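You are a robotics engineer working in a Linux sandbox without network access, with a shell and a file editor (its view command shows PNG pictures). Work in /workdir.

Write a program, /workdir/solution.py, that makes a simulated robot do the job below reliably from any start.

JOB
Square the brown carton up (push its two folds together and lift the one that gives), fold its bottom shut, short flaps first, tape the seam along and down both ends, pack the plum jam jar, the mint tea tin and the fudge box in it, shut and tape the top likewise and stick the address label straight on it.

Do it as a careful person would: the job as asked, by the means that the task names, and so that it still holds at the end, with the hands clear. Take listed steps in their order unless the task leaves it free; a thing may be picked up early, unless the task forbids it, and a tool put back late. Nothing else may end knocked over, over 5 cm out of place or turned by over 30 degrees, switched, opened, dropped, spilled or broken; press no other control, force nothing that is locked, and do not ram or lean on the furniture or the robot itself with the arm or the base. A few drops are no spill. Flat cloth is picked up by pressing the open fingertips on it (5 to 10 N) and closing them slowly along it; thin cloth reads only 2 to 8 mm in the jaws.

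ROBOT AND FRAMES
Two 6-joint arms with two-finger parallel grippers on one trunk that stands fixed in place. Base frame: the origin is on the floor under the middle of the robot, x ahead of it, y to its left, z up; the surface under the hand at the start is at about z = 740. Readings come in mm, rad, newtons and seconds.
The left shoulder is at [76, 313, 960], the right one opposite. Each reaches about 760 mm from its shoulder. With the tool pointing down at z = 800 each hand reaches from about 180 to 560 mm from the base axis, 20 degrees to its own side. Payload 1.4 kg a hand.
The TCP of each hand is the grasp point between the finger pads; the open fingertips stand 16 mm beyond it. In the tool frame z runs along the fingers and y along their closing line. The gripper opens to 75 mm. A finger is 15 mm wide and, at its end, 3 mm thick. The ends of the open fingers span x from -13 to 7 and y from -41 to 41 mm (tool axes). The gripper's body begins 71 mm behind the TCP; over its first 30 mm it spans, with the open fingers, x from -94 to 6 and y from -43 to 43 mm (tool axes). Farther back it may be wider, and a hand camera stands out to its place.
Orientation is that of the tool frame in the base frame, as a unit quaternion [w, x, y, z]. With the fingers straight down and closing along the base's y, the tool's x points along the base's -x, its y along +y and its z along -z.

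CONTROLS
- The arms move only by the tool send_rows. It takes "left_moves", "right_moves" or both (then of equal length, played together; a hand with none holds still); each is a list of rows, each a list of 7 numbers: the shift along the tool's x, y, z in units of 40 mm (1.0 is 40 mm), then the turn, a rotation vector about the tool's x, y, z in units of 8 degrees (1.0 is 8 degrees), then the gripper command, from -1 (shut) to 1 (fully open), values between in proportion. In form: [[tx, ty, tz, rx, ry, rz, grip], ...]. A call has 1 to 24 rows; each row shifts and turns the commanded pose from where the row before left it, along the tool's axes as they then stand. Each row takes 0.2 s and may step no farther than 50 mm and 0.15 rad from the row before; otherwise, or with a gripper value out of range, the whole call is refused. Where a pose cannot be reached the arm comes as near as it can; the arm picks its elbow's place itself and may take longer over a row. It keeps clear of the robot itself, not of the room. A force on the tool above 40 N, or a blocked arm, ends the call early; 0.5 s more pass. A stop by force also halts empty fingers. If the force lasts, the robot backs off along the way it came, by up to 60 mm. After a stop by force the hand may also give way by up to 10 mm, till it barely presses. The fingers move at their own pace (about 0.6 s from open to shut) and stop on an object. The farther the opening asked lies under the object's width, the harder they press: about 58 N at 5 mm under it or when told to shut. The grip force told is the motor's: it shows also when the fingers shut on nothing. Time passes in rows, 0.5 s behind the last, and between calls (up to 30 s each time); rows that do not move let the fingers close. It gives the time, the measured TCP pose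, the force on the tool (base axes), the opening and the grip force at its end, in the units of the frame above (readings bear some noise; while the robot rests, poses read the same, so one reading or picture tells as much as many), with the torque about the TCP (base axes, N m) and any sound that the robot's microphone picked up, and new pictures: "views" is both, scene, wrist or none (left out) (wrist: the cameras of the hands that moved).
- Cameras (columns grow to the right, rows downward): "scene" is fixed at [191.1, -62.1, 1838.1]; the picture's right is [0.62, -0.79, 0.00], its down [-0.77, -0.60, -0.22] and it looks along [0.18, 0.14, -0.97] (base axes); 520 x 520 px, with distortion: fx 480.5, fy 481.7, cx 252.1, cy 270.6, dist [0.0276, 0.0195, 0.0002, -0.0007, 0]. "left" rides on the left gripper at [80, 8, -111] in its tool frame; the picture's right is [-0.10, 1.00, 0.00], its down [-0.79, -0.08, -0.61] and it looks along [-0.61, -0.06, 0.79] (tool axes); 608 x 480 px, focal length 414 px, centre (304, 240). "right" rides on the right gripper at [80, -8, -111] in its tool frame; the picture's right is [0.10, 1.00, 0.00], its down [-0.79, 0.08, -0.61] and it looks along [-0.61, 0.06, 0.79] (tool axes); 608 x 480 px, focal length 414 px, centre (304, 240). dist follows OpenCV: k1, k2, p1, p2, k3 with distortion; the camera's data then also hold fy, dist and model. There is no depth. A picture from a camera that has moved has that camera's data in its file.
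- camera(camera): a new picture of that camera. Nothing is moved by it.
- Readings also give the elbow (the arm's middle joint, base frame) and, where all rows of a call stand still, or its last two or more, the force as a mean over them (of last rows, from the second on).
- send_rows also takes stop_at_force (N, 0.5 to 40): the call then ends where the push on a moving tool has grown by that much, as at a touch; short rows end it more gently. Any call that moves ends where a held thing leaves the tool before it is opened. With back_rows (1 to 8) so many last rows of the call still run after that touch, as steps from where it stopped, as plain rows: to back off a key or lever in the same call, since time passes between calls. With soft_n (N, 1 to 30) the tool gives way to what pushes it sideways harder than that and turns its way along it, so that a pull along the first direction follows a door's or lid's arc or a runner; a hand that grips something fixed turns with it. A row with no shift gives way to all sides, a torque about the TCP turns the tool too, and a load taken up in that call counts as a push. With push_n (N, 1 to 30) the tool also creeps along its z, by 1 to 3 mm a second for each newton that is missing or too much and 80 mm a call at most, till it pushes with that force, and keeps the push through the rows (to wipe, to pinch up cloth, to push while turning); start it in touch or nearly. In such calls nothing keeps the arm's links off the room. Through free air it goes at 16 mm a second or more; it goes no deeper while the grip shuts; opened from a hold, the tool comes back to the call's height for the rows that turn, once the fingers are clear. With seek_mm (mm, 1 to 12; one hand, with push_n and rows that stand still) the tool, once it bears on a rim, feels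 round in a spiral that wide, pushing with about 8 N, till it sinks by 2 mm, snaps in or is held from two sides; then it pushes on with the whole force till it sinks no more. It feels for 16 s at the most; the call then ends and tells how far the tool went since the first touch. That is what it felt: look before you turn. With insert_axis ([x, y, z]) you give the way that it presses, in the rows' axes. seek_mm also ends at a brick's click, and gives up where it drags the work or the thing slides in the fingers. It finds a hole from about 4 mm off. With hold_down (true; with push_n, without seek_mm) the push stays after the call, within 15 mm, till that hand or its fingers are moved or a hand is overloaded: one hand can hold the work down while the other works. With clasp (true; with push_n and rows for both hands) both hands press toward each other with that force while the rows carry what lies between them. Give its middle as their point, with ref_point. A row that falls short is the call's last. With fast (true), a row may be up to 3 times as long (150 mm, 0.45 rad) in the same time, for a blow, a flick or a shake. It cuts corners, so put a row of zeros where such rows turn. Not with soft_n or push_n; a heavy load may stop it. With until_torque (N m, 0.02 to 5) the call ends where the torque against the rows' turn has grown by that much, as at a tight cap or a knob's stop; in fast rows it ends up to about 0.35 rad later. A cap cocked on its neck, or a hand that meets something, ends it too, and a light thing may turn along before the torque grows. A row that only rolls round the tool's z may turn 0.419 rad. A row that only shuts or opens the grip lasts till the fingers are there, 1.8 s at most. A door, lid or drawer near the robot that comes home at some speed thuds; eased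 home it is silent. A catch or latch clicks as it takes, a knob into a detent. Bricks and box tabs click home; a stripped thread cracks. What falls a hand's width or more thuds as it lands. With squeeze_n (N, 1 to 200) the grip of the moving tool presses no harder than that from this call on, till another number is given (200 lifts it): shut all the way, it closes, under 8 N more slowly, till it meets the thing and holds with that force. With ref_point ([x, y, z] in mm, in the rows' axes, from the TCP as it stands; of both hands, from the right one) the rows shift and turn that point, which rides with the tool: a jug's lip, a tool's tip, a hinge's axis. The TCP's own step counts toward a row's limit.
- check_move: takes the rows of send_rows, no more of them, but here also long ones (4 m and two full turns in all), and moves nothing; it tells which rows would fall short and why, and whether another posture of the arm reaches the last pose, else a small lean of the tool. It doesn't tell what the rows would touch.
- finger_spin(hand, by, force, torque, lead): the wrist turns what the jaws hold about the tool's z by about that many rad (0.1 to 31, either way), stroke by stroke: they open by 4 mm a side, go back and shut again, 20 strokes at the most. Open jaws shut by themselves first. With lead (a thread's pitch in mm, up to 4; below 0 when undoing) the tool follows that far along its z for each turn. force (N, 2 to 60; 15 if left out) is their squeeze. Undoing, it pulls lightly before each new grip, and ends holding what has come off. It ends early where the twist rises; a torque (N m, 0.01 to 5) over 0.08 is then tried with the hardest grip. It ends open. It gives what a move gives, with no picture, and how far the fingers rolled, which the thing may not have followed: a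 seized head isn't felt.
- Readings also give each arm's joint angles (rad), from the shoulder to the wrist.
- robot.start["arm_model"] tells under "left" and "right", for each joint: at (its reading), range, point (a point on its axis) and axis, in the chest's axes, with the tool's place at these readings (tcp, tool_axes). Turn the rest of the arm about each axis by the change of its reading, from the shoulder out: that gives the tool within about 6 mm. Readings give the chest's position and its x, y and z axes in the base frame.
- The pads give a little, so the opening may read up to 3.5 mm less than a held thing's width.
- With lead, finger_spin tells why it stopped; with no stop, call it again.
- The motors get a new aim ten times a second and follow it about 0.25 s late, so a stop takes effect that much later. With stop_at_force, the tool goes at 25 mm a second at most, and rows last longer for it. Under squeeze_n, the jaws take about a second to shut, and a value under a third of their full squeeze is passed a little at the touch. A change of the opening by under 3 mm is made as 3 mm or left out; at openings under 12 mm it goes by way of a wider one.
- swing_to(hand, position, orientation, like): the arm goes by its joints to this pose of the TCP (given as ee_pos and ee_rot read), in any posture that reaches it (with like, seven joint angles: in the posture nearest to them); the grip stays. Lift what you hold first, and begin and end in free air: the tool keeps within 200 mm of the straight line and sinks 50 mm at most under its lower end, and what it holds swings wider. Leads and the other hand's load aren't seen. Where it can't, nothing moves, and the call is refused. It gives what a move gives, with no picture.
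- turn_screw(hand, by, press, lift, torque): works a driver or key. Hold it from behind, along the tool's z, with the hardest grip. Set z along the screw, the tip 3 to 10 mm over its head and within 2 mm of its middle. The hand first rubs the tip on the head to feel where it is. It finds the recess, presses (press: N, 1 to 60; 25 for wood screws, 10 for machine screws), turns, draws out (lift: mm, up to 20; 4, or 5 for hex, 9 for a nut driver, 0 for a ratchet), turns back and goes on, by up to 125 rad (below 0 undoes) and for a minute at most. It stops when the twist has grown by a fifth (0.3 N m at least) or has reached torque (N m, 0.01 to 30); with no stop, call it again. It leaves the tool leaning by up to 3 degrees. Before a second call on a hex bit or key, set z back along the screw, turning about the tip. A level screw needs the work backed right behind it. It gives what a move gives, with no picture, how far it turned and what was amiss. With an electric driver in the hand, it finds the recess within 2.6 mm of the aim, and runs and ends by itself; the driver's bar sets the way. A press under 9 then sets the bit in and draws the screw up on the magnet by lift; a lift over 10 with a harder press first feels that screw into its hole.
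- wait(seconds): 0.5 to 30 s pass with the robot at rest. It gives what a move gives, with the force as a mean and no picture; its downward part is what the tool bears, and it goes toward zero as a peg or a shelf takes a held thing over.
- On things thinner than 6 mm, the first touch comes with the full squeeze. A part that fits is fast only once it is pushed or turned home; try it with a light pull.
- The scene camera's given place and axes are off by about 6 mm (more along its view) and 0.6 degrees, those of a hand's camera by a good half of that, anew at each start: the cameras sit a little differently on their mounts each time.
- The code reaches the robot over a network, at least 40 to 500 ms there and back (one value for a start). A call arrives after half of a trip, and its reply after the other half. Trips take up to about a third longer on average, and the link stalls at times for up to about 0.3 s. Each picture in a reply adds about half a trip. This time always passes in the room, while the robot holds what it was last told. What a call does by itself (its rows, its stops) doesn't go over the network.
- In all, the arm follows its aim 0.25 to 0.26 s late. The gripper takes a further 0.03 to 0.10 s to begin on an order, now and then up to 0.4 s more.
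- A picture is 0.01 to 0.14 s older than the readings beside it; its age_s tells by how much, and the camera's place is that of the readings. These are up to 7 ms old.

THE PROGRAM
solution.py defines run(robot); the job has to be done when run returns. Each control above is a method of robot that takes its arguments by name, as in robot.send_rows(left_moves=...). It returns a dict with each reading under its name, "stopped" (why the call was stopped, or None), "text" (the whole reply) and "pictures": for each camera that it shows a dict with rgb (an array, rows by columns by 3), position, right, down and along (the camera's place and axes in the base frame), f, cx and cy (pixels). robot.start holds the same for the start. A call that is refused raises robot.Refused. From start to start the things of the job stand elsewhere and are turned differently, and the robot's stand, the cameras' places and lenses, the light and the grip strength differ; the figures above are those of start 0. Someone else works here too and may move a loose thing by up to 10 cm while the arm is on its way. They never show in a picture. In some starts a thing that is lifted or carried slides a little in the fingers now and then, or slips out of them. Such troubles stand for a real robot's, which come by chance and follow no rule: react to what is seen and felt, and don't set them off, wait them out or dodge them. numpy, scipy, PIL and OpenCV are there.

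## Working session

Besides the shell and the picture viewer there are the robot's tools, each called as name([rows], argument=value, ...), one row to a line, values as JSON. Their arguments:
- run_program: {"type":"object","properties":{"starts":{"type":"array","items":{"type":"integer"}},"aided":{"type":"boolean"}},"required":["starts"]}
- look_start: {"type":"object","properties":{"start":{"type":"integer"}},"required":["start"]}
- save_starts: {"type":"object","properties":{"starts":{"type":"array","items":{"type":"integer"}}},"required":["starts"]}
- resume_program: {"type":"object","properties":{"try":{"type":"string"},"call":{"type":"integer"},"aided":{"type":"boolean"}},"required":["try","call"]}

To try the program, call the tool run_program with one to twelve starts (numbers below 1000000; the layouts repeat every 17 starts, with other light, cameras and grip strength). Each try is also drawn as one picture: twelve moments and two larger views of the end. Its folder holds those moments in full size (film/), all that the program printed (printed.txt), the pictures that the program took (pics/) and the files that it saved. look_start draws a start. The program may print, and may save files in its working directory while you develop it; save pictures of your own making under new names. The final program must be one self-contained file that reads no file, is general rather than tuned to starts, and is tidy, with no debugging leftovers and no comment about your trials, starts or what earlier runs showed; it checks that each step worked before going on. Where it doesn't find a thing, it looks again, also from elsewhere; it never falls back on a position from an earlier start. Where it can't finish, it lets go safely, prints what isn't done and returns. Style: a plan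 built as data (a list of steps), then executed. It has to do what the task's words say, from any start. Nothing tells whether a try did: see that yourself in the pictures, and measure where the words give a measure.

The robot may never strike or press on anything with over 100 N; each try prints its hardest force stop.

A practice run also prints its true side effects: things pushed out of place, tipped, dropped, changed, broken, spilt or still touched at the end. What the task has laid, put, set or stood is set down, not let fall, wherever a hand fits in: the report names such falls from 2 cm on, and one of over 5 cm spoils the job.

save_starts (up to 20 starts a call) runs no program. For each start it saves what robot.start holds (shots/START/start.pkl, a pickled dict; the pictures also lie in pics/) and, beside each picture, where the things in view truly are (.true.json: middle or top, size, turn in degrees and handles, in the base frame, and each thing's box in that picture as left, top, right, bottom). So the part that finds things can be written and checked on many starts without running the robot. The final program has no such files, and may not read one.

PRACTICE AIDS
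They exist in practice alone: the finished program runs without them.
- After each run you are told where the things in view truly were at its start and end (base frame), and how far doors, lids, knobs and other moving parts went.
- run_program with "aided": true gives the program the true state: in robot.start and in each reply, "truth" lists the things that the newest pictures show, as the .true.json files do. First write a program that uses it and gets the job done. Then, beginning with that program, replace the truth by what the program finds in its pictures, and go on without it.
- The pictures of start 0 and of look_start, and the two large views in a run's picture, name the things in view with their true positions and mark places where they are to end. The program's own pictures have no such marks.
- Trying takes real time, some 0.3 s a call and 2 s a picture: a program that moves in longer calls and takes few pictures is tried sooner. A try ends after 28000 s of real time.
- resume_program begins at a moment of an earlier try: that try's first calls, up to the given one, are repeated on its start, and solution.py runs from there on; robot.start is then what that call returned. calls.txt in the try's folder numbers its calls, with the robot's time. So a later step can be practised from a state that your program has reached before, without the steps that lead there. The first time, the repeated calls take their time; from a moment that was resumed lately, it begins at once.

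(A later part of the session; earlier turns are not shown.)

```bash
cd /workdir && ls && wc -l src/*.py exp/*.py && cat src/kin.py src/body.py
```

```text
__pycache__
exp
old
pics
runs
shots
solution.py
src
start0
tools
   309 src/arm.py
   171 src/body.py
   119 src/calib.py
    55 src/cam.py
    47 src/carton.py
    82 src/fit.py
   180 src/flaps.py
    80 src/gun.py
   212 src/kin.py
   159 src/square.py
    35 src/survey.py
   100 src/tape.py
    67 src/turn.py
    63 exp/aid.py
   121 exp/base.py
    25 exp/c1.py
    72 exp/dev.py
    65 exp/e1.py
    31 exp/e2.py
    20 exp/e3.py
    24 exp/e4.py
    16 exp/e5.py
    12 exp/e6.py
    25 exp/e7.py
    20 exp/e8.py
    17 exp/e9.py
     8 exp/f1.py
    13 exp/g1.py
    19 exp/g2.py
    21 exp/p1.py
    14 exp/p2.py
    16 exp/p3.py
    32 exp/q1.py
    23 exp/q2.py
    21 exp/q3.py
    37 exp/q4.py
    35 exp/q5.py
    12 exp/q6.py
     6 exp/q7.py
     3 exp/s1.py
     9 exp/t1.py
     8 exp/t2.py
    12 exp/t3.py
     7 exp/tapeaid.py
  2423 total
import contextlib
import itertools
import re

import cv2
import numpy as np
from scipy.optimize import least_squares
from scipy.spatial.transform import Rotation

# ---------------------------------------------------------------- geometry (mm, degrees)

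X, Y, Z = np.eye(3)
HANDS = ("left", "right")
OTHER = {"left": "right", "right": "left"}
FINGERS_DOWN = np.diag([-1.0, 1.0, -1.0])


class Failed(Exception):
    """A step could not be done."""


class Blocked(Failed):
    """No free way was found; nothing has moved."""


def vec(*a):
    return np.array(a, float)


def norm(v):
    return np.linalg.norm(v, axis=-1)


def unit(v):
    v = np.asarray(v, float)
    return v / norm(v)[..., None]


def sin(deg):
    return np.sin(np.radians(deg))


def cos(deg):
    return np.cos(np.radians(deg))


def bearing(v):
    return np.degrees(np.arctan2(v[1], v[0]))


def wrap(deg, period=360.0):
    return (deg + period / 2) % period - period / 2


def about(k, rad):
    """Rotation matrices about the k-th axis."""
    c, s = np.cos(rad), np.sin(rad)
    i, j = (k + 1) % 3, (k + 2) % 3
    R = np.zeros(np.shape(rad) + (3, 3))
    R[..., k, k] = 1
    R[..., i, i] = R[..., j, j] = c
    R[..., i, j], R[..., j, i] = -s, s
    return R


def rx(deg):
    return about(0, np.radians(deg))


def ry(deg):
    return about(1, np.radians(deg))


def rz(deg):
    return about(2, np.radians(deg))


def rotvec(R):
    return np.degrees(Rotation.from_matrix(R).as_rotvec())


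def from_rotvec(deg):
    return Rotation.from_rotvec(np.radians(deg)).as_matrix()


def pose(p=(0, 0, 0), R=np.eye(3)):
    p = np.asarray(p, float)
    T = np.zeros(np.broadcast_shapes(p.shape[:-1], R.shape[:-2]) + (4, 4))
    T[..., :3, :3], T[..., :3, 3], T[..., 3, 3] = R, p, 1
    return T


def flat(x, y, yaw=0.0, z=0.0):
    return pose(np.stack(np.broadcast_arrays(x, y, z), -1), rz(yaw))


def inv(T):
    return np.linalg.inv(T)


def apply(T, p):
    return np.asarray(p, float) @ T[:3, :3].T + T[:3, 3]


def shifted(T, d):
    return pose(T[..., :3, 3] + d, T[..., :3, :3])


def blend(A, B, s):
    return pose(A[:3, 3] * (1 - s) + B[:3, 3] * s,
                A[:3, :3] @ from_rotvec(s * rotvec(A[:3, :3].T @ B[:3, :3])))


def gap(A, B):
    """Distance and angle between two poses."""
    return norm(A[:3, 3] - B[:3, 3]), norm(rotvec(A[:3, :3].T @ B[:3, :3]))


def turned(R):
    return pose((0, 0, 0), R)


def axes_zx(z, x):
    z = unit(z)
    x = unit(x - z * np.sum(x * z, -1, keepdims=True))
    return np.stack([x, np.cross(z, x), z], -1)


def down(yaw=0.0, lean=0.0, roll=0.0):
    """Fingers down; lean swings the tips towards yaw, roll turns the hand about its fingers."""
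    return rz(yaw) @ ry(-np.asarray(lean)) @ rz(roll) @ FINGERS_DOWN


def grid(*values):
    """All combinations of the values, one array for each."""
    return np.array(list(itertools.product(*values)), float).T


# ---------------------------------------------------------------- arm model (joints in rad)

SIDE = {"left": -1.0, "right": 1.0}
LOW = vec(-2.583, -1.536, 0.035, -1.536, 0.035, -2.059)
HIGH = vec(3.019, 2.059, 3.054, 1.536, 3.107, 2.059)
STIFFNESS = vec(80, 80, 80, 10, 10, 10)
UPPER, FORE, FORE_UP, WRIST, REACH, CRANK = 264.0, 245.0, 60.0, 74.0, 166.3, 44.0
TOOL_AT_ZERO = np.column_stack([-Z, Y, X])
BASE_SHIFT = {hand: np.zeros(3) for hand in HANDS}  # set by the calibration


def arm_base(hand):
    return vec(60.0, -300.0 * SIDE[hand], 960.0) + BASE_SHIFT[hand]


def chain(hand, q):
    """Tool pose, a point on each joint's axis, and each axis."""
    s, q = SIDE[hand], np.moveaxis(q, -1, 0)
    R1 = about(2, s * q[0])
    shoulder = arm_base(hand) + R1 @ (20.0 * X)
    elbow = shoulder + R1 @ about(1, q[1]) @ (UPPER * Z)
    pitch = q[1] + q[2] - np.pi / 2
    wrist = elbow + R1 @ about(1, pitch) @ vec(FORE, 0, FORE_UP)
    R4 = R1 @ about(1, pitch + q[3])
    centre = wrist + R4 @ (WRIST * X)
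    R = R4 @ about(2, -s * (q[4] - np.pi / 2)) @ about(0, s * q[5]) @ TOOL_AT_ZERO
    across = R1[..., 1]
    points = np.stack([0 * centre + arm_base(hand), shoulder, elbow, wrist, centre, centre], -2)
    axes = np.stack([s * R1[..., 2], across, across, across, -s * R4[..., 2], s * R[..., 2]], -2)
    return pose(centre + R @ vec(CRANK, 0, REACH), R), points, axes


def fk(hand, q):
    return chain(hand, q)[0]


def ik(hand, T):
    """Joint angles of the elbow-up posture; beyond reach the elbow comes out straight."""
    s, R = SIDE[hand], T[..., :3, :3]
    w = T[..., :3, 3] - R @ vec(CRANK, 0, REACH) - arm_base(hand)
    a = np.arctan2(w[..., 1], w[..., 0])
    M = about(2, -a) @ R @ TOOL_AT_ZERO.T
    pitch = np.arctan2(-M[..., 2, 0], M[..., 0, 0])
    pitch = pitch + 2 * np.pi * (pitch < -np.pi / 2)
    r = norm(w[..., :2]) - 20.0 - WRIST * np.cos(pitch)
    h = w[..., 2] + WRIST * np.sin(pitch)
    d, fore = np.hypot(r, h), np.hypot(FORE, FORE_UP)
    q2 = np.arctan2(r, h) - np.arccos(np.clip((UPPER**2 + d * d - fore**2) / (2 * UPPER * d), -1, 1))
    q3 = np.arccos(np.clip((d * d - UPPER**2 - fore**2) / (2 * UPPER * fore), -1, 1)) + np.arctan2(FORE_UP, FORE)
    return np.stack([s * a, q2, q3, pitch - q2 - q3 + np.pi / 2,
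                     np.pi / 2 - s * np.arcsin(np.clip(M[..., 1, 0], -1, 1)),
                     s * np.arctan2(-M[..., 1, 2], M[..., 1, 1])], -1)


def margin(q):
    """How far the joints stand inside their ranges and the arm's stretch."""
    return np.minimum(np.minimum(q - LOW, HIGH - q).min(-1), q[..., 2] - 0.45)


def torques(hand, q, force, point):
    _, p, a = chain(hand, q)
    lever = (np.asarray(point)[..., None, :] - p) / 1000.0
    return np.sum(a * np.cross(lever, np.asarray(force)[..., None, :]), -1)


def give(hand, T, direction):
    """By how many mm the fingertips yield to a newton."""
    return 1000 * np.sum(torques(hand, ik(hand, T), direction, T[..., :3, 3]) ** 2 / STIFFNESS, -1)


def loaded(hand, T, force, point=(-3.0, 0.0, 16.0)):
    """The aim with which the soft arm stands at T while it exerts force at a point of the tool."""
    q = ik(hand, T)
    return fk(hand, q + torques(hand, q, force, T[..., :3, :3] @ point + T[..., :3, 3]) / STIFFNESS)

# ---------------------------------------------------------------- shapes and clearance

TABLE = 740.0
OPEN = 75.0
TIP = vec(-3.0, 0.0, 16.0)
TOE = vec(5.0, 0.0, 15.0)  # the corner of the fingers' ends on the camera's side
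FINGERTIP = np.array([  # x, y beyond the pad, z, radius
    [-10, 1.5, 13, 3], [4, 1.5, 13, 3], [-15, 3, 4, 4], [-6, 3, 4, 4], [3, 3, 4, 4]], float)
FINGER = np.array([
    [-22, 5, -7, 6], [-11, 5, -7, 6], [1, 5, -7, 6], [-33, 8, -21, 8], [-17, 8, -21, 8], [-1, 8, -21, 8],
    [-50, 10, -37, 10], [-27, 10, -37, 10], [-3, 10, -37, 10], [-86, 12, -54, 13], [-60, 12, -54, 13],
    [-33, 12, -54, 13], [-6, 12, -54, 13], [3, 20, -54, 5], [3, 15, -38, 4]], float)
PALM = np.array([[x, y, -72, 15] for x in (-83, -46, -9) for y in (-31, 0, 31)]
                + [[x, y, -62, 6] for x in (-90, 2) for y in (-39, 39)] + [[-84, 0, -94, 16], [-44, 0, -105, 31], [-44, 0, -135, 31], [-44, 0, -168, 31]]
                + [[x, 0, -118, 7] for x in (0, 20, 40, 60)] + [[86, 0, -115, 22]], float)
N_TIP, N_FINGER = 2 * len(FINGERTIP), 2 * (len(FINGERTIP) + len(FINGER))
LINK_RADII = vec(38, 36, 30, 36, 36, 32, 32, 34, 38, 42, 48, 40, 40, 50, 50)
NOTHING = np.zeros((0, 4))


YAW, LEAN, TWIST = grid(range(-180, 180, 15), range(0, 91, 10), range(-180, 180, 20))
YAW, LEAN, TWIST = (a[(LEAN > 0) | (YAW == 0)] for a in (YAW, LEAN, TWIST))
ATTITUDES = down(YAW, LEAN, TWIST - YAW)


def tip_at(p, R):
    """The tool pose that puts the middle of the fingers' ends at p."""
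    return pose(np.asarray(p, float) - R @ TIP, R)


def overhang(normal, R):
    """How far the corners of the shut fingers' ends stand out against a surface's normal."""
    return np.sum(np.abs(np.sum(R * normal[..., None], -2)) * vec(9, 3, 0), -1, keepdims=True)


def touch_at(p, normal, R):
    """The tool pose in which the shut fingers' ends just touch a surface at p."""
    return tip_at(p + normal * overhang(normal, R), R)


def toes(p, towards, slant, lean, side):
    """Poses with the toe at p, the fingers' flat slanting towards a direction, and the fingers leaning across it."""
    R = axes_zx(towards * sin(slant)[:, None] - Z * cos(slant)[:, None], side[:, None] * np.cross(Z, towards)) @ ry(-lean)
    return pose(p - R @ TOE, R)


def hand_balls(opening):
    jaws = [(part + vec(0, opening / 2, 0, 0)) * vec(1, s, 1, 1) for part in (FINGERTIP, FINGER) for s in (1, -1)]
    return np.vstack(jaws + [PALM])


def placed(T, balls):
    p = balls[:, :3] @ np.swapaxes(T[..., :3, :3], -1, -2) + T[..., None, :3, 3]
    return np.concatenate([p, np.broadcast_to(balls[:, 3:], p.shape[:-1] + (1,))], -1)


def body(hand, q, opening, load=NOTHING):
    """Spheres round the fingertips, the fingers, the hand, the arm and the load, in this order."""
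    T, p, a = chain(hand, q)
    p, a = np.moveaxis(p, -2, 0), np.moveaxis(a, -2, 0)
    ahead = -SIDE[hand] * a[4]
    pts = [p[4] + ahead * 50, p[4] + ahead * 72, (p[3] + p[4]) / 2, p[3] + a[3] * 15, p[3] - a[3] * 15]
    pts += [p[3] + (p[2] - p[3]) * s for s in (0.15, 0.32, 0.5, 0.7, 0.85, 1.0)]
    pts += [p[2] + (p[1] - p[2]) * s for s in (0.3, 0.6, 1.0)] + [p[0] - 40 * Z]
    pts = np.stack(pts, -2)
    links = np.concatenate([pts, np.broadcast_to(LINK_RADII[:, None], pts.shape[:-1] + (1,))], -1)
    return np.concatenate([placed(T, hand_balls(opening)), links, placed(T, load)], -2)


def bulky(balls):
    """The robot keeps its arms' links farther from each other than they need to be."""
    return balls + np.where(balls[..., 3:] < 30, 4, 28) * vec(0, 0, 0, 1)


class Box:
    def __init__(self, T, size):
        self.T, self.half = T, np.asarray(size, float) / 2

    def distance(self, balls):
        d = np.abs((balls[..., :3] - self.T[:3, 3]) @ self.T[:3, :3]) - self.half
        return (norm(np.maximum(d, 0)) + np.minimum(d.max(-1), 0) - balls[..., 3]).min(-1)

    def hides(self, points, eye):
        start, d = apply(inv(self.T), points), (eye - points) @ self.T[:3, :3] + 1e-9
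        near, far = np.sort([(-self.half - start) / d, (self.half - start) / d], 0)
        return np.maximum(near.max(-1), 3 / norm(d)) < np.minimum(far.min(-1), 1)


class Balls:
    def __init__(self, balls):
        self.balls = balls

    def distance(self, balls):
        a, b = balls[..., :3], self.balls[:, :3]
        squared = np.sum(a * a, -1)[..., None] + np.sum(b * b, -1) - 2 * a @ b.T
        return ((np.sqrt(np.maximum(squared, 0)) - self.balls[:, 3]).min(-1) - balls[..., 3]).min(-1)

    def hides(self, points, eye):
        d, centres = unit(points - eye), self.balls[:, :3] - eye
        depth = np.clip(d @ centres.T, 0, norm(points - eye)[:, None] - 3)
        return (norm(centres - depth[..., None] * d[:, None]) < self.balls[:, 3]).any(-1)


class Chest(Box):
    """The plate that carries the arms; their own mounts do not count against it."""

    def __init__(self):
        super().__init__(pose((59, 0, 860)), (238, 840, 72))

    def distance(self, balls):
        return super().distance(balls + (balls[..., 3:] == LINK_RADII[-1]) * vec(0, 0, 500, 0))


def standing(T, size, foot=TABLE):
    """A box that stands where T does."""
    return Box(pose((T[0, 3], T[1, 3], foot + size[2] / 2), T[:3, :3]), size)


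def clearance(balls, shapes):
    return np.min([s.distance(balls) for s in shapes] + [np.full(balls.shape[:-2], 999.0)], 0)


LATTICE = grid(np.linspace(-1, 1, 7), (-1, 1), np.linspace(-1, 1, 4)).T
CHEST = Chest()
TABLETOP = Box(pose((500, 0, TABLE - 100)), (3000, 3000, 200))


# ---------------------------------------------------------------- paths

def between(a, b, step=0.04):
    return np.linspace(a, b, int(np.abs(b - a).max() / step) + 2)


def find_path(start, goal, room, rng):
    """Joint waypoints from start to goal; room tells for postures how much clearance they have to spare."""
    ends = np.minimum(room(np.array([start, goal])), 0) - 1.5

    def free(a, b):
        q = between(a, b)
        allowed = [slack * np.clip(1.5 - np.abs(q - end).max(1) / 0.25, 0, 1) for end, slack in zip((start, goal), ends)]
        return np.all(room(q) >= np.minimum(*allowed))

    trees = [[(start, None)], [(goal, None)]]
    path = [start, goal] if free(start, goal) else None
    for n in range(2500):
        if path:
            break
        grown, far = trees[n % 2], trees[1 - n % 2]
        aim = start + (goal - start) * rng.random() + rng.normal(0, 0.25 + n / 1500, 6) - vec(0, 0.2, 0.1, 0, 0, 0)
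        near = min(grown, key=lambda node: norm(node[0] - aim))
        aim = near[0] + (aim - near[0]) * min(1, rng.uniform(0.15, 0.9) / norm(aim - near[0]))
        aim = np.clip(aim, np.maximum(LOW, vec(-9, -9, 0.5, -9, -9, -9)) + 0.12, HIGH - 0.12)
        if not free(near[0], aim):
            continue
        grown.append((aim, near))
        meet = min(far, key=lambda node: norm(node[0] - aim))
        if free(aim, meet[0]):
            halves = [[], []]
            for half, node in zip(halves, (grown[-1], meet)[::-1 if n % 2 else 1]):
                while node:
                    half.append(node[0])
                    node = node[1]
            path = halves[0][::-1] + halves[1]
    if not path:
        raise Blocked("no free way for the arm")
    short = [path[0]]
    while len(path) > 1:
        path = path[next((k for k in range(len(path) - 1, 1, -1) if free(path[0], path[k])), 1):]
        short.append(path[0])
    return short
```

```bash
cd /workdir && cat src/arm.py
```

```text
# ---------------------------------------------------------------- moving the arms

FRICTION_LAG = np.radians([0.25, 0.55, 0.54, 0.45, 0.42, 0.32])
ROWS_PER_CALL = 24
CAMERA_PLACE = vec(80, 0, -111)
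SIGHT_ANGLE = 21.0
PARKED = vec(-0.42, -0.41, 2.02, 1.15, 0.81, -1.05)
UNLOADED = 0.0, np.zeros(3)


class Arm:
    """One arm. Its aim and pose are true ones; its command is in terms of the motors' readings."""

    def __init__(self, hand, reply):
        self.hand = hand
        self.offset = np.zeros(6)
        self.mount = np.eye(4)
        self.trim = np.zeros(6)
        self.opening = OPEN
        self.holds, self.load, self.weight = False, NOTHING, UNLOADED
        self.read(reply)
        self.halt()

    def read(self, reply):
        self.reading = np.array(reply[self.hand + "_joint angles"])[[0, 1, 3, 4, 5, 6]]
        self.width = reply[self.hand + "_grip_width"]

    def halt(self):
        """After a stop the command is about where the arm stands."""
        self.command, self.aim, self.unsure = fk(self.hand, self.reading), self.pose, True
        self.heading = np.zeros(6)

    def recalibrate(self, offset, mount, shift):
        aim, command = ik(self.hand, self.aim) - self.offset, ik(self.hand, self.command)
        self.offset, self.mount, BASE_SHIFT[self.hand] = offset, mount, shift
        self.aim, self.command = fk(self.hand, aim + offset), fk(self.hand, command)

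    @property
    def q(self):
        return self.reading + self.offset

    @property
    def pose(self):
        return fk(self.hand, self.q)

    @property
    def tip(self):
        return apply(self.pose, TIP)

    def balls(self):
        return body(self.hand, self.q, self.width, self.load)

    def effort(self, point=TIP):
        """The force that the arm exerts at a point of the tool, from how far it trails its aim."""
        arms = np.array([torques(self.hand, self.q, f, apply(self.pose, point)) for f in np.eye(3)]).T
        weight = 1 / (STIFFNESS * FRICTION_LAG)
        lag = ik(self.hand, self.aim) - self.q
        return np.linalg.lstsq(arms * weight[:, None], lag * STIFFNESS * weight, rcond=None)[0]

    def weigh(self):
        weight, middle = self.weight
        self.weight = weight + np.clip(self.effort(middle)[2], -weight / 2, weight / 2), middle

    def learn(self, share):
        """In free air, take a share of what the joints fall short into the coming commands."""
        short = ik(self.hand, self.aim) - self.q
        if np.abs(short).max() < 0.06:
            self.trim = np.clip(self.trim + share * short, -0.06, 0.06)

    def rows(self, aims, openings):
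        """The rows that lead through the aims, leaning against the joints' friction."""
        rows = []
        for T, self.opening in zip(aims, openings):
            q = ik(self.hand, T)
            self.heading = np.clip(self.heading + (q - ik(self.hand, self.aim)) / 0.0015, -1, 1)
            sag = torques(self.hand, q, self.weight[0] * Z, apply(T, self.weight[1])) / STIFFNESS
            order = q - self.offset + self.heading * FRICTION_LAG + self.trim + sag
            command = fk(self.hand, np.clip(order, LOW + 0.01, HIGH - 0.01))
            command = blend(self.command, command, 1 / max(*(gap(self.command, command) / vec(49, 8.5)), 1))
            D = inv(self.command) @ command
            rows.append([*(D[:3, 3] / 40).tolist(), *(rotvec(D[:3, :3]) / 8).tolist(), 2 * self.opening / OPEN - 1])
            self.command, self.aim = command, T
        return rows


class Body:
    """Both arms, the cameras, and what is known to stand in the way."""

    def __init__(self, robot):
        self.robot = robot
        self.arms = {h: Arm(h, robot.start) for h in HANDS}
        self.things = {"table": [TABLETOP]}
        self.rng = np.random.default_rng(0)
        self.worth = 0.0

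    def call(self, name, **args):
        reply = getattr(self.robot, name)(**args)
        if "left_joint angles" in reply:
            for arm in self.arms.values():
                arm.read(reply)
        return reply

    def shapes(self, but=()):
        return [CHEST] + [s for name, parts in self.things.items() if name not in but for s in parts]

    def move(self, step=25.0, turn=6.0, hold=0, opening=None, ramp=False, squeeze=None, **paths):
        """Lead one hand or both straight through their poses; with ramp the opening changes in step with them."""
        paths = {h: np.reshape(p, (-1, 4, 4)) for h, p in paths.items()}
        aims = {h: [self.arms[h].aim] for h in paths}
        for k in range(len(next(iter(paths.values())))):
            n = int(max(np.max(gap(aims[h][-1], paths[h][k]) / vec(step, turn)) for h in paths) - 1e-3) + 1
            for h in paths:
                aims[h] += [blend(aims[h][-1], paths[h][k], i / n) for i in range(1, n + 1)]
        openings = {}
        for h in paths:
            shares = np.minimum(np.arange(1, len(aims[h]) + hold) / (len(aims[h]) - 1 if ramp else 1), 1)
            openings[h] = self.arms[h].opening + shares * (0 if opening is None else opening - self.arms[h].opening)
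            aims[h] = aims[h][1:] + aims[h][-1:] * hold
            if margin(ik(h, np.array(aims[h]))).min() < -0.1:
                raise Failed(f"the {h} arm cannot reach")
        extra = {"squeeze_n": squeeze} if squeeze else {}
        done = 0
        while done < len(aims[h]):
            rows = {h + "_moves": self.arms[h].rows(aims[h][done:done + ROWS_PER_CALL], openings[h][done:].tolist()) for h in paths}
            reply, played = self.call("send_rows", **rows, **extra), ROWS_PER_CALL
            if reply["stopped"] or opening is None and "out of reach" in reply["text"]:
                for h in paths:
                    self.arms[h].halt()
                brushed = re.search(r"row (\d+).*left the tool", reply["stopped"] or "")
                if not brushed or any(self.arms[h].holds for h in paths):
                    raise Failed(reply["stopped"] or "the arm fell short of its way")
                played = int(brushed[1])
            done += played

    def grasp(self, hand, narrowest, widest, what, away, squeeze=200):
        """Shut the hand on a thing of a known width; having missed it, open and go away."""
        arm, opening = self.arms[hand], self.arms[hand].opening
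        if not narrowest < self.grip(hand, 0, squeeze) < widest:
            self.release(hand, opening, away)
            raise Failed(f"the fingers missed {what}")
        arm.holds = True

    def grip(self, hand, opening, squeeze=200):
        self.move(opening=opening, squeeze=squeeze, hold=1, **{hand: self.arms[hand].aim})
        return self.arms[hand].width

    def release(self, hand, opening, *away):
        """Open the hand and withdraw it. Opening under load shifts the command, so it is set anew afterwards."""
        arm = self.arms[hand]
        arm.holds, arm.load, arm.weight = False, NOTHING, UNLOADED
        self.move(hold=1, **{hand: arm.aim})
        self.grip(hand, opening)
        self.move(step=20, **{hand: away})
        self.swing(hand, ik(hand, arm.aim))

    def ease(self, **goals):
        """In free air, go in stages, each of which makes up for what the one before fell short."""
        starts = {h: self.arms[h].aim for h in goals}
        for share in (0.45, 0.75, 1):
            self.move(step=10, hold=1, **{h: blend(starts[h], T, share) for h, T in goals.items()})
            for h in goals:
                self.arms[h].learn(0.7)

    def swing(self, hand, q):
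        """Go by the joints, which also makes the command exactly known."""
        arm = self.arms[hand]
        order = np.clip(q - arm.offset, LOW + 0.05, HIGH - 0.05)
        T = fk(hand, order)
        self.call("swing_to", hand=hand, position=(T[:3, 3] - BASE_SHIFT[hand]).tolist(),
                  like=np.insert(order, 2, 0).tolist(),
                  orientation=np.roll(Rotation.from_matrix(T[:3, :3]).as_quat(), 1).tolist())
        arm.command, arm.aim, arm.unsure = T, fk(hand, order + arm.offset), False

    def room(self, hand, q, opening, but=(), touching=(), holding=(), load=None, other=None, near=(), avoid=()):
        """The clearance of postures from the things, the other arm and the shapes to avoid.

        The fingers may be holding some things, and their tips touching some things and the shapes in near.
        """
        balls = body(hand, q, opening, self.arms[hand].load if load is None else load)
        shapes = [*self.shapes((*but, *touching, *holding)), *avoid]
        arms = [] if "arm" in but else [Balls(bulky(self.arms[OTHER[hand]].balls() if other is None else other))]
        lean = balls[..., N_TIP:, :].copy()
        lean[..., :N_FINGER - N_TIP, 3] -= 9
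        return np.min([clearance(balls, shapes), clearance(bulky(balls), arms),
                       clearance(lean, [*near, *(s for n in touching for s in self.things[n])]),
                       clearance(balls[..., N_FINGER:, :], [s for n in holding for s in self.things[n]])], 0)

    def travel(self, hand, T, opening=None, but=(), step=40.0):
        """Go to a pose by a free way."""
        arm = self.arms[hand]
        widths = {arm.width, arm.width if opening is None else opening}
        start = ik(hand, arm.aim)
        path = find_path(start, ik(hand, T),
                         lambda q: np.min([self.room(hand, q, w, but) for w in widths], 0) - 18, self.rng)
        q = np.vstack([between(a, b, 0.02)[1:] for a, b in zip(path, path[1:])])
        poses, aims = fk(hand, q), [arm.aim]
        for A, B in zip(poses, poses[1:]):
            if np.max(gap(aims[-1], B) / vec(step, step / 6)) > 1:
                aims.append(A)
        self.move(step=42, turn=7, hold=1, opening=opening, **{hand: aims[1:] + [T]})
        if not arm.unsure:
            arm.learn(0.6)
        elif self.room(hand, arm.q, arm.width) > 15:
            self.swing(hand, ik(hand, T))

    def look(self, hand):
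        """A picture of a hand's camera, placed where the camera truly is."""
        arm = self.arms[hand]
        view = View(self.call("camera", camera=hand)["pictures"][hand])
        view.hand, view.reading, view.opening = hand, arm.reading, arm.width
        view.held = inv(shifted(fk(hand, arm.reading), -BASE_SHIFT[hand])) @ view.T
        view.T = arm.pose @ view.held @ arm.mount
        view.covers = [Balls(self.arms[OTHER[hand]].balls() + vec(0, 0, 0, 5))]
        return view

    def choose(self, hand, paths, opening, cost=0.0, want=15.0, also=None, avoid=None, **how):
        """Of the paths (options by poses) the one that the arm does with most to spare, and its worth.

        The worth is 0 less the cost where there is plenty of reach and room, and under -5 where either is lacking.
        For each pose, also may list shapes that only the fingertips are to touch, and avoid those that nothing is to.
        """
        q = ik(hand, paths)
        reach = margin(q).min(-1)
        hope = np.minimum(reach, 0.3) / 0.3 - 1 - cost - 10 * (reach < 0.09)
        order, best = np.argsort(-hope), (None, -5.01)
        for part in np.array_split(order, len(order) // 250 + 1):
            worth = hope[part]
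            for k in np.argsort(np.arange(q.shape[1])[::-1] % 3, kind="stable"):
                part, worth = part[worth > best[1]], worth[worth > best[1]]
                if len(part):
                    room = self.room(hand, q[part, k], opening, near=also[k] if also else (), avoid=avoid[k] if avoid else (), **how)
                    worth = np.minimum(worth, hope[part] + 2 * np.minimum(room, want) / want - 2 - 5 * (room < 0))
            if len(part):
                best = max(best, (part[worth.argmax()], worth.max()), key=lambda option: option[1])
        return best

    def best(self, hand, paths, *args, **how):
        k, worth = self.choose(hand, paths, *args, **how)
        if worth < -5:
            raise Failed(f"no room or reach for the {hand} hand")
        self.worth += worth
        return paths[k]

    def best_of(self, plan, options, enough=None):
        """Of the plans that can be made for the options (or of the first so many), the one with most to spare."""
        before, rated = self.worth, []
        for option in options:
            self.worth = before
            with contextlib.suppress(Failed):
                made = plan(*option)
                rated.append((self.worth, made))
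            if len(rated) == enough:
                break
        if not rated:
            raise Failed("no room or reach for the hands")
        self.worth, made = max(rated, key=lambda option: option[0])
        return made

    def best_place(self, places, plan, enough=12):
        return self.best_of(lambda *place: (plan(vec(*place)), vec(*place)), places, enough)[1]

    def feel_down(self, **poses):
        """Set the fingertips down from above their poses; gives the poses at the height where they landed."""
        self.ease(**{h: shifted(T, 8 * Z) for h, T in poses.items()})
        self.move(step=4, hold=1, **{h: [T, loaded(h, shifted(T, -2 * Z), -2.5 * Z, TOE)] for h, T in poses.items()})
        return {h: shifted(T, Z * (apply(self.arms[h].pose, TOE) - apply(T, TOE))) for h, T in poses.items()}

    def look_at(self, hand, target, distance, yaw=None, dip=55.0, roll=0.0, opening=OPEN, but=()):
        """A picture of the target from about that far, looking along yaw and down by dip."""
        if yaw is None:
            yaw = bearing(target - arm_base(hand))
        far, turn, tilt, twist = grid((0.85, 1, 1.2), range(-60, 61, 15), range(-24, 25, 12), range(-60, 61, 30))
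        R = down(yaw + turn, 90 - dip - tilt, roll + twist) @ ry(SIGHT_ANGLE)
        sight = down(yaw + turn, 90 - dip - tilt)[:, :, 2]
        eye = target - sight * (distance * far)[:, None]
        poses = pose(eye - R @ CAMERA_PLACE, R)
        line = np.linspace(eye, target, 8, axis=1)[:, :-1]
        hidden = Balls(self.arms[OTHER[hand]].balls()).distance(np.concatenate([line, line[..., :1] * 0 + 50], -1)) < 0
        cost = np.abs(turn) / 90 + np.abs(tilt) / 50 + np.abs(twist) / 100 + 2 * np.abs(far - 1) + 2 * hidden
        T, = self.best(hand, poses[:, None], opening, cost, want=35, but=but)
        self.travel(hand, T, opening, but)
        return self.look(hand)

    def park(self, hand):
        """Take a hand out of the way, to where its camera still sees the work."""
        self.travel(hand, fk(hand, PARKED))

    def reach(self, poses, opening):
        """Bring both hands to their poses, first the one whose way is free."""
        openings = opening if isinstance(opening, dict) else dict.fromkeys(poses, opening)
        try:
            for hand, T in poses.items():
                self.travel(hand, T, openings[hand])
        except Blocked:
            self.park(list(poses)[-1])
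            for hand, T in poses.items():
                self.travel(hand, T, openings[hand])

    def need_room(self, boxes, spare, but=()):
        points = np.vstack([apply(b.T, LATTICE * b.half) for b in boxes])
        room = clearance(np.c_[points, np.zeros(len(points))], self.shapes(("table", "carton", *but)))
        if room < spare:
            raise Failed("no room for the carton")
        self.worth += min(room, 40) / 40 - 1

    def need_table(self, *points):
        if min(cv2.pointPolygonTest(self.table, (p[0], p[1]), True) for p in points) < 12:
            raise Failed("too near the table's edge")
```

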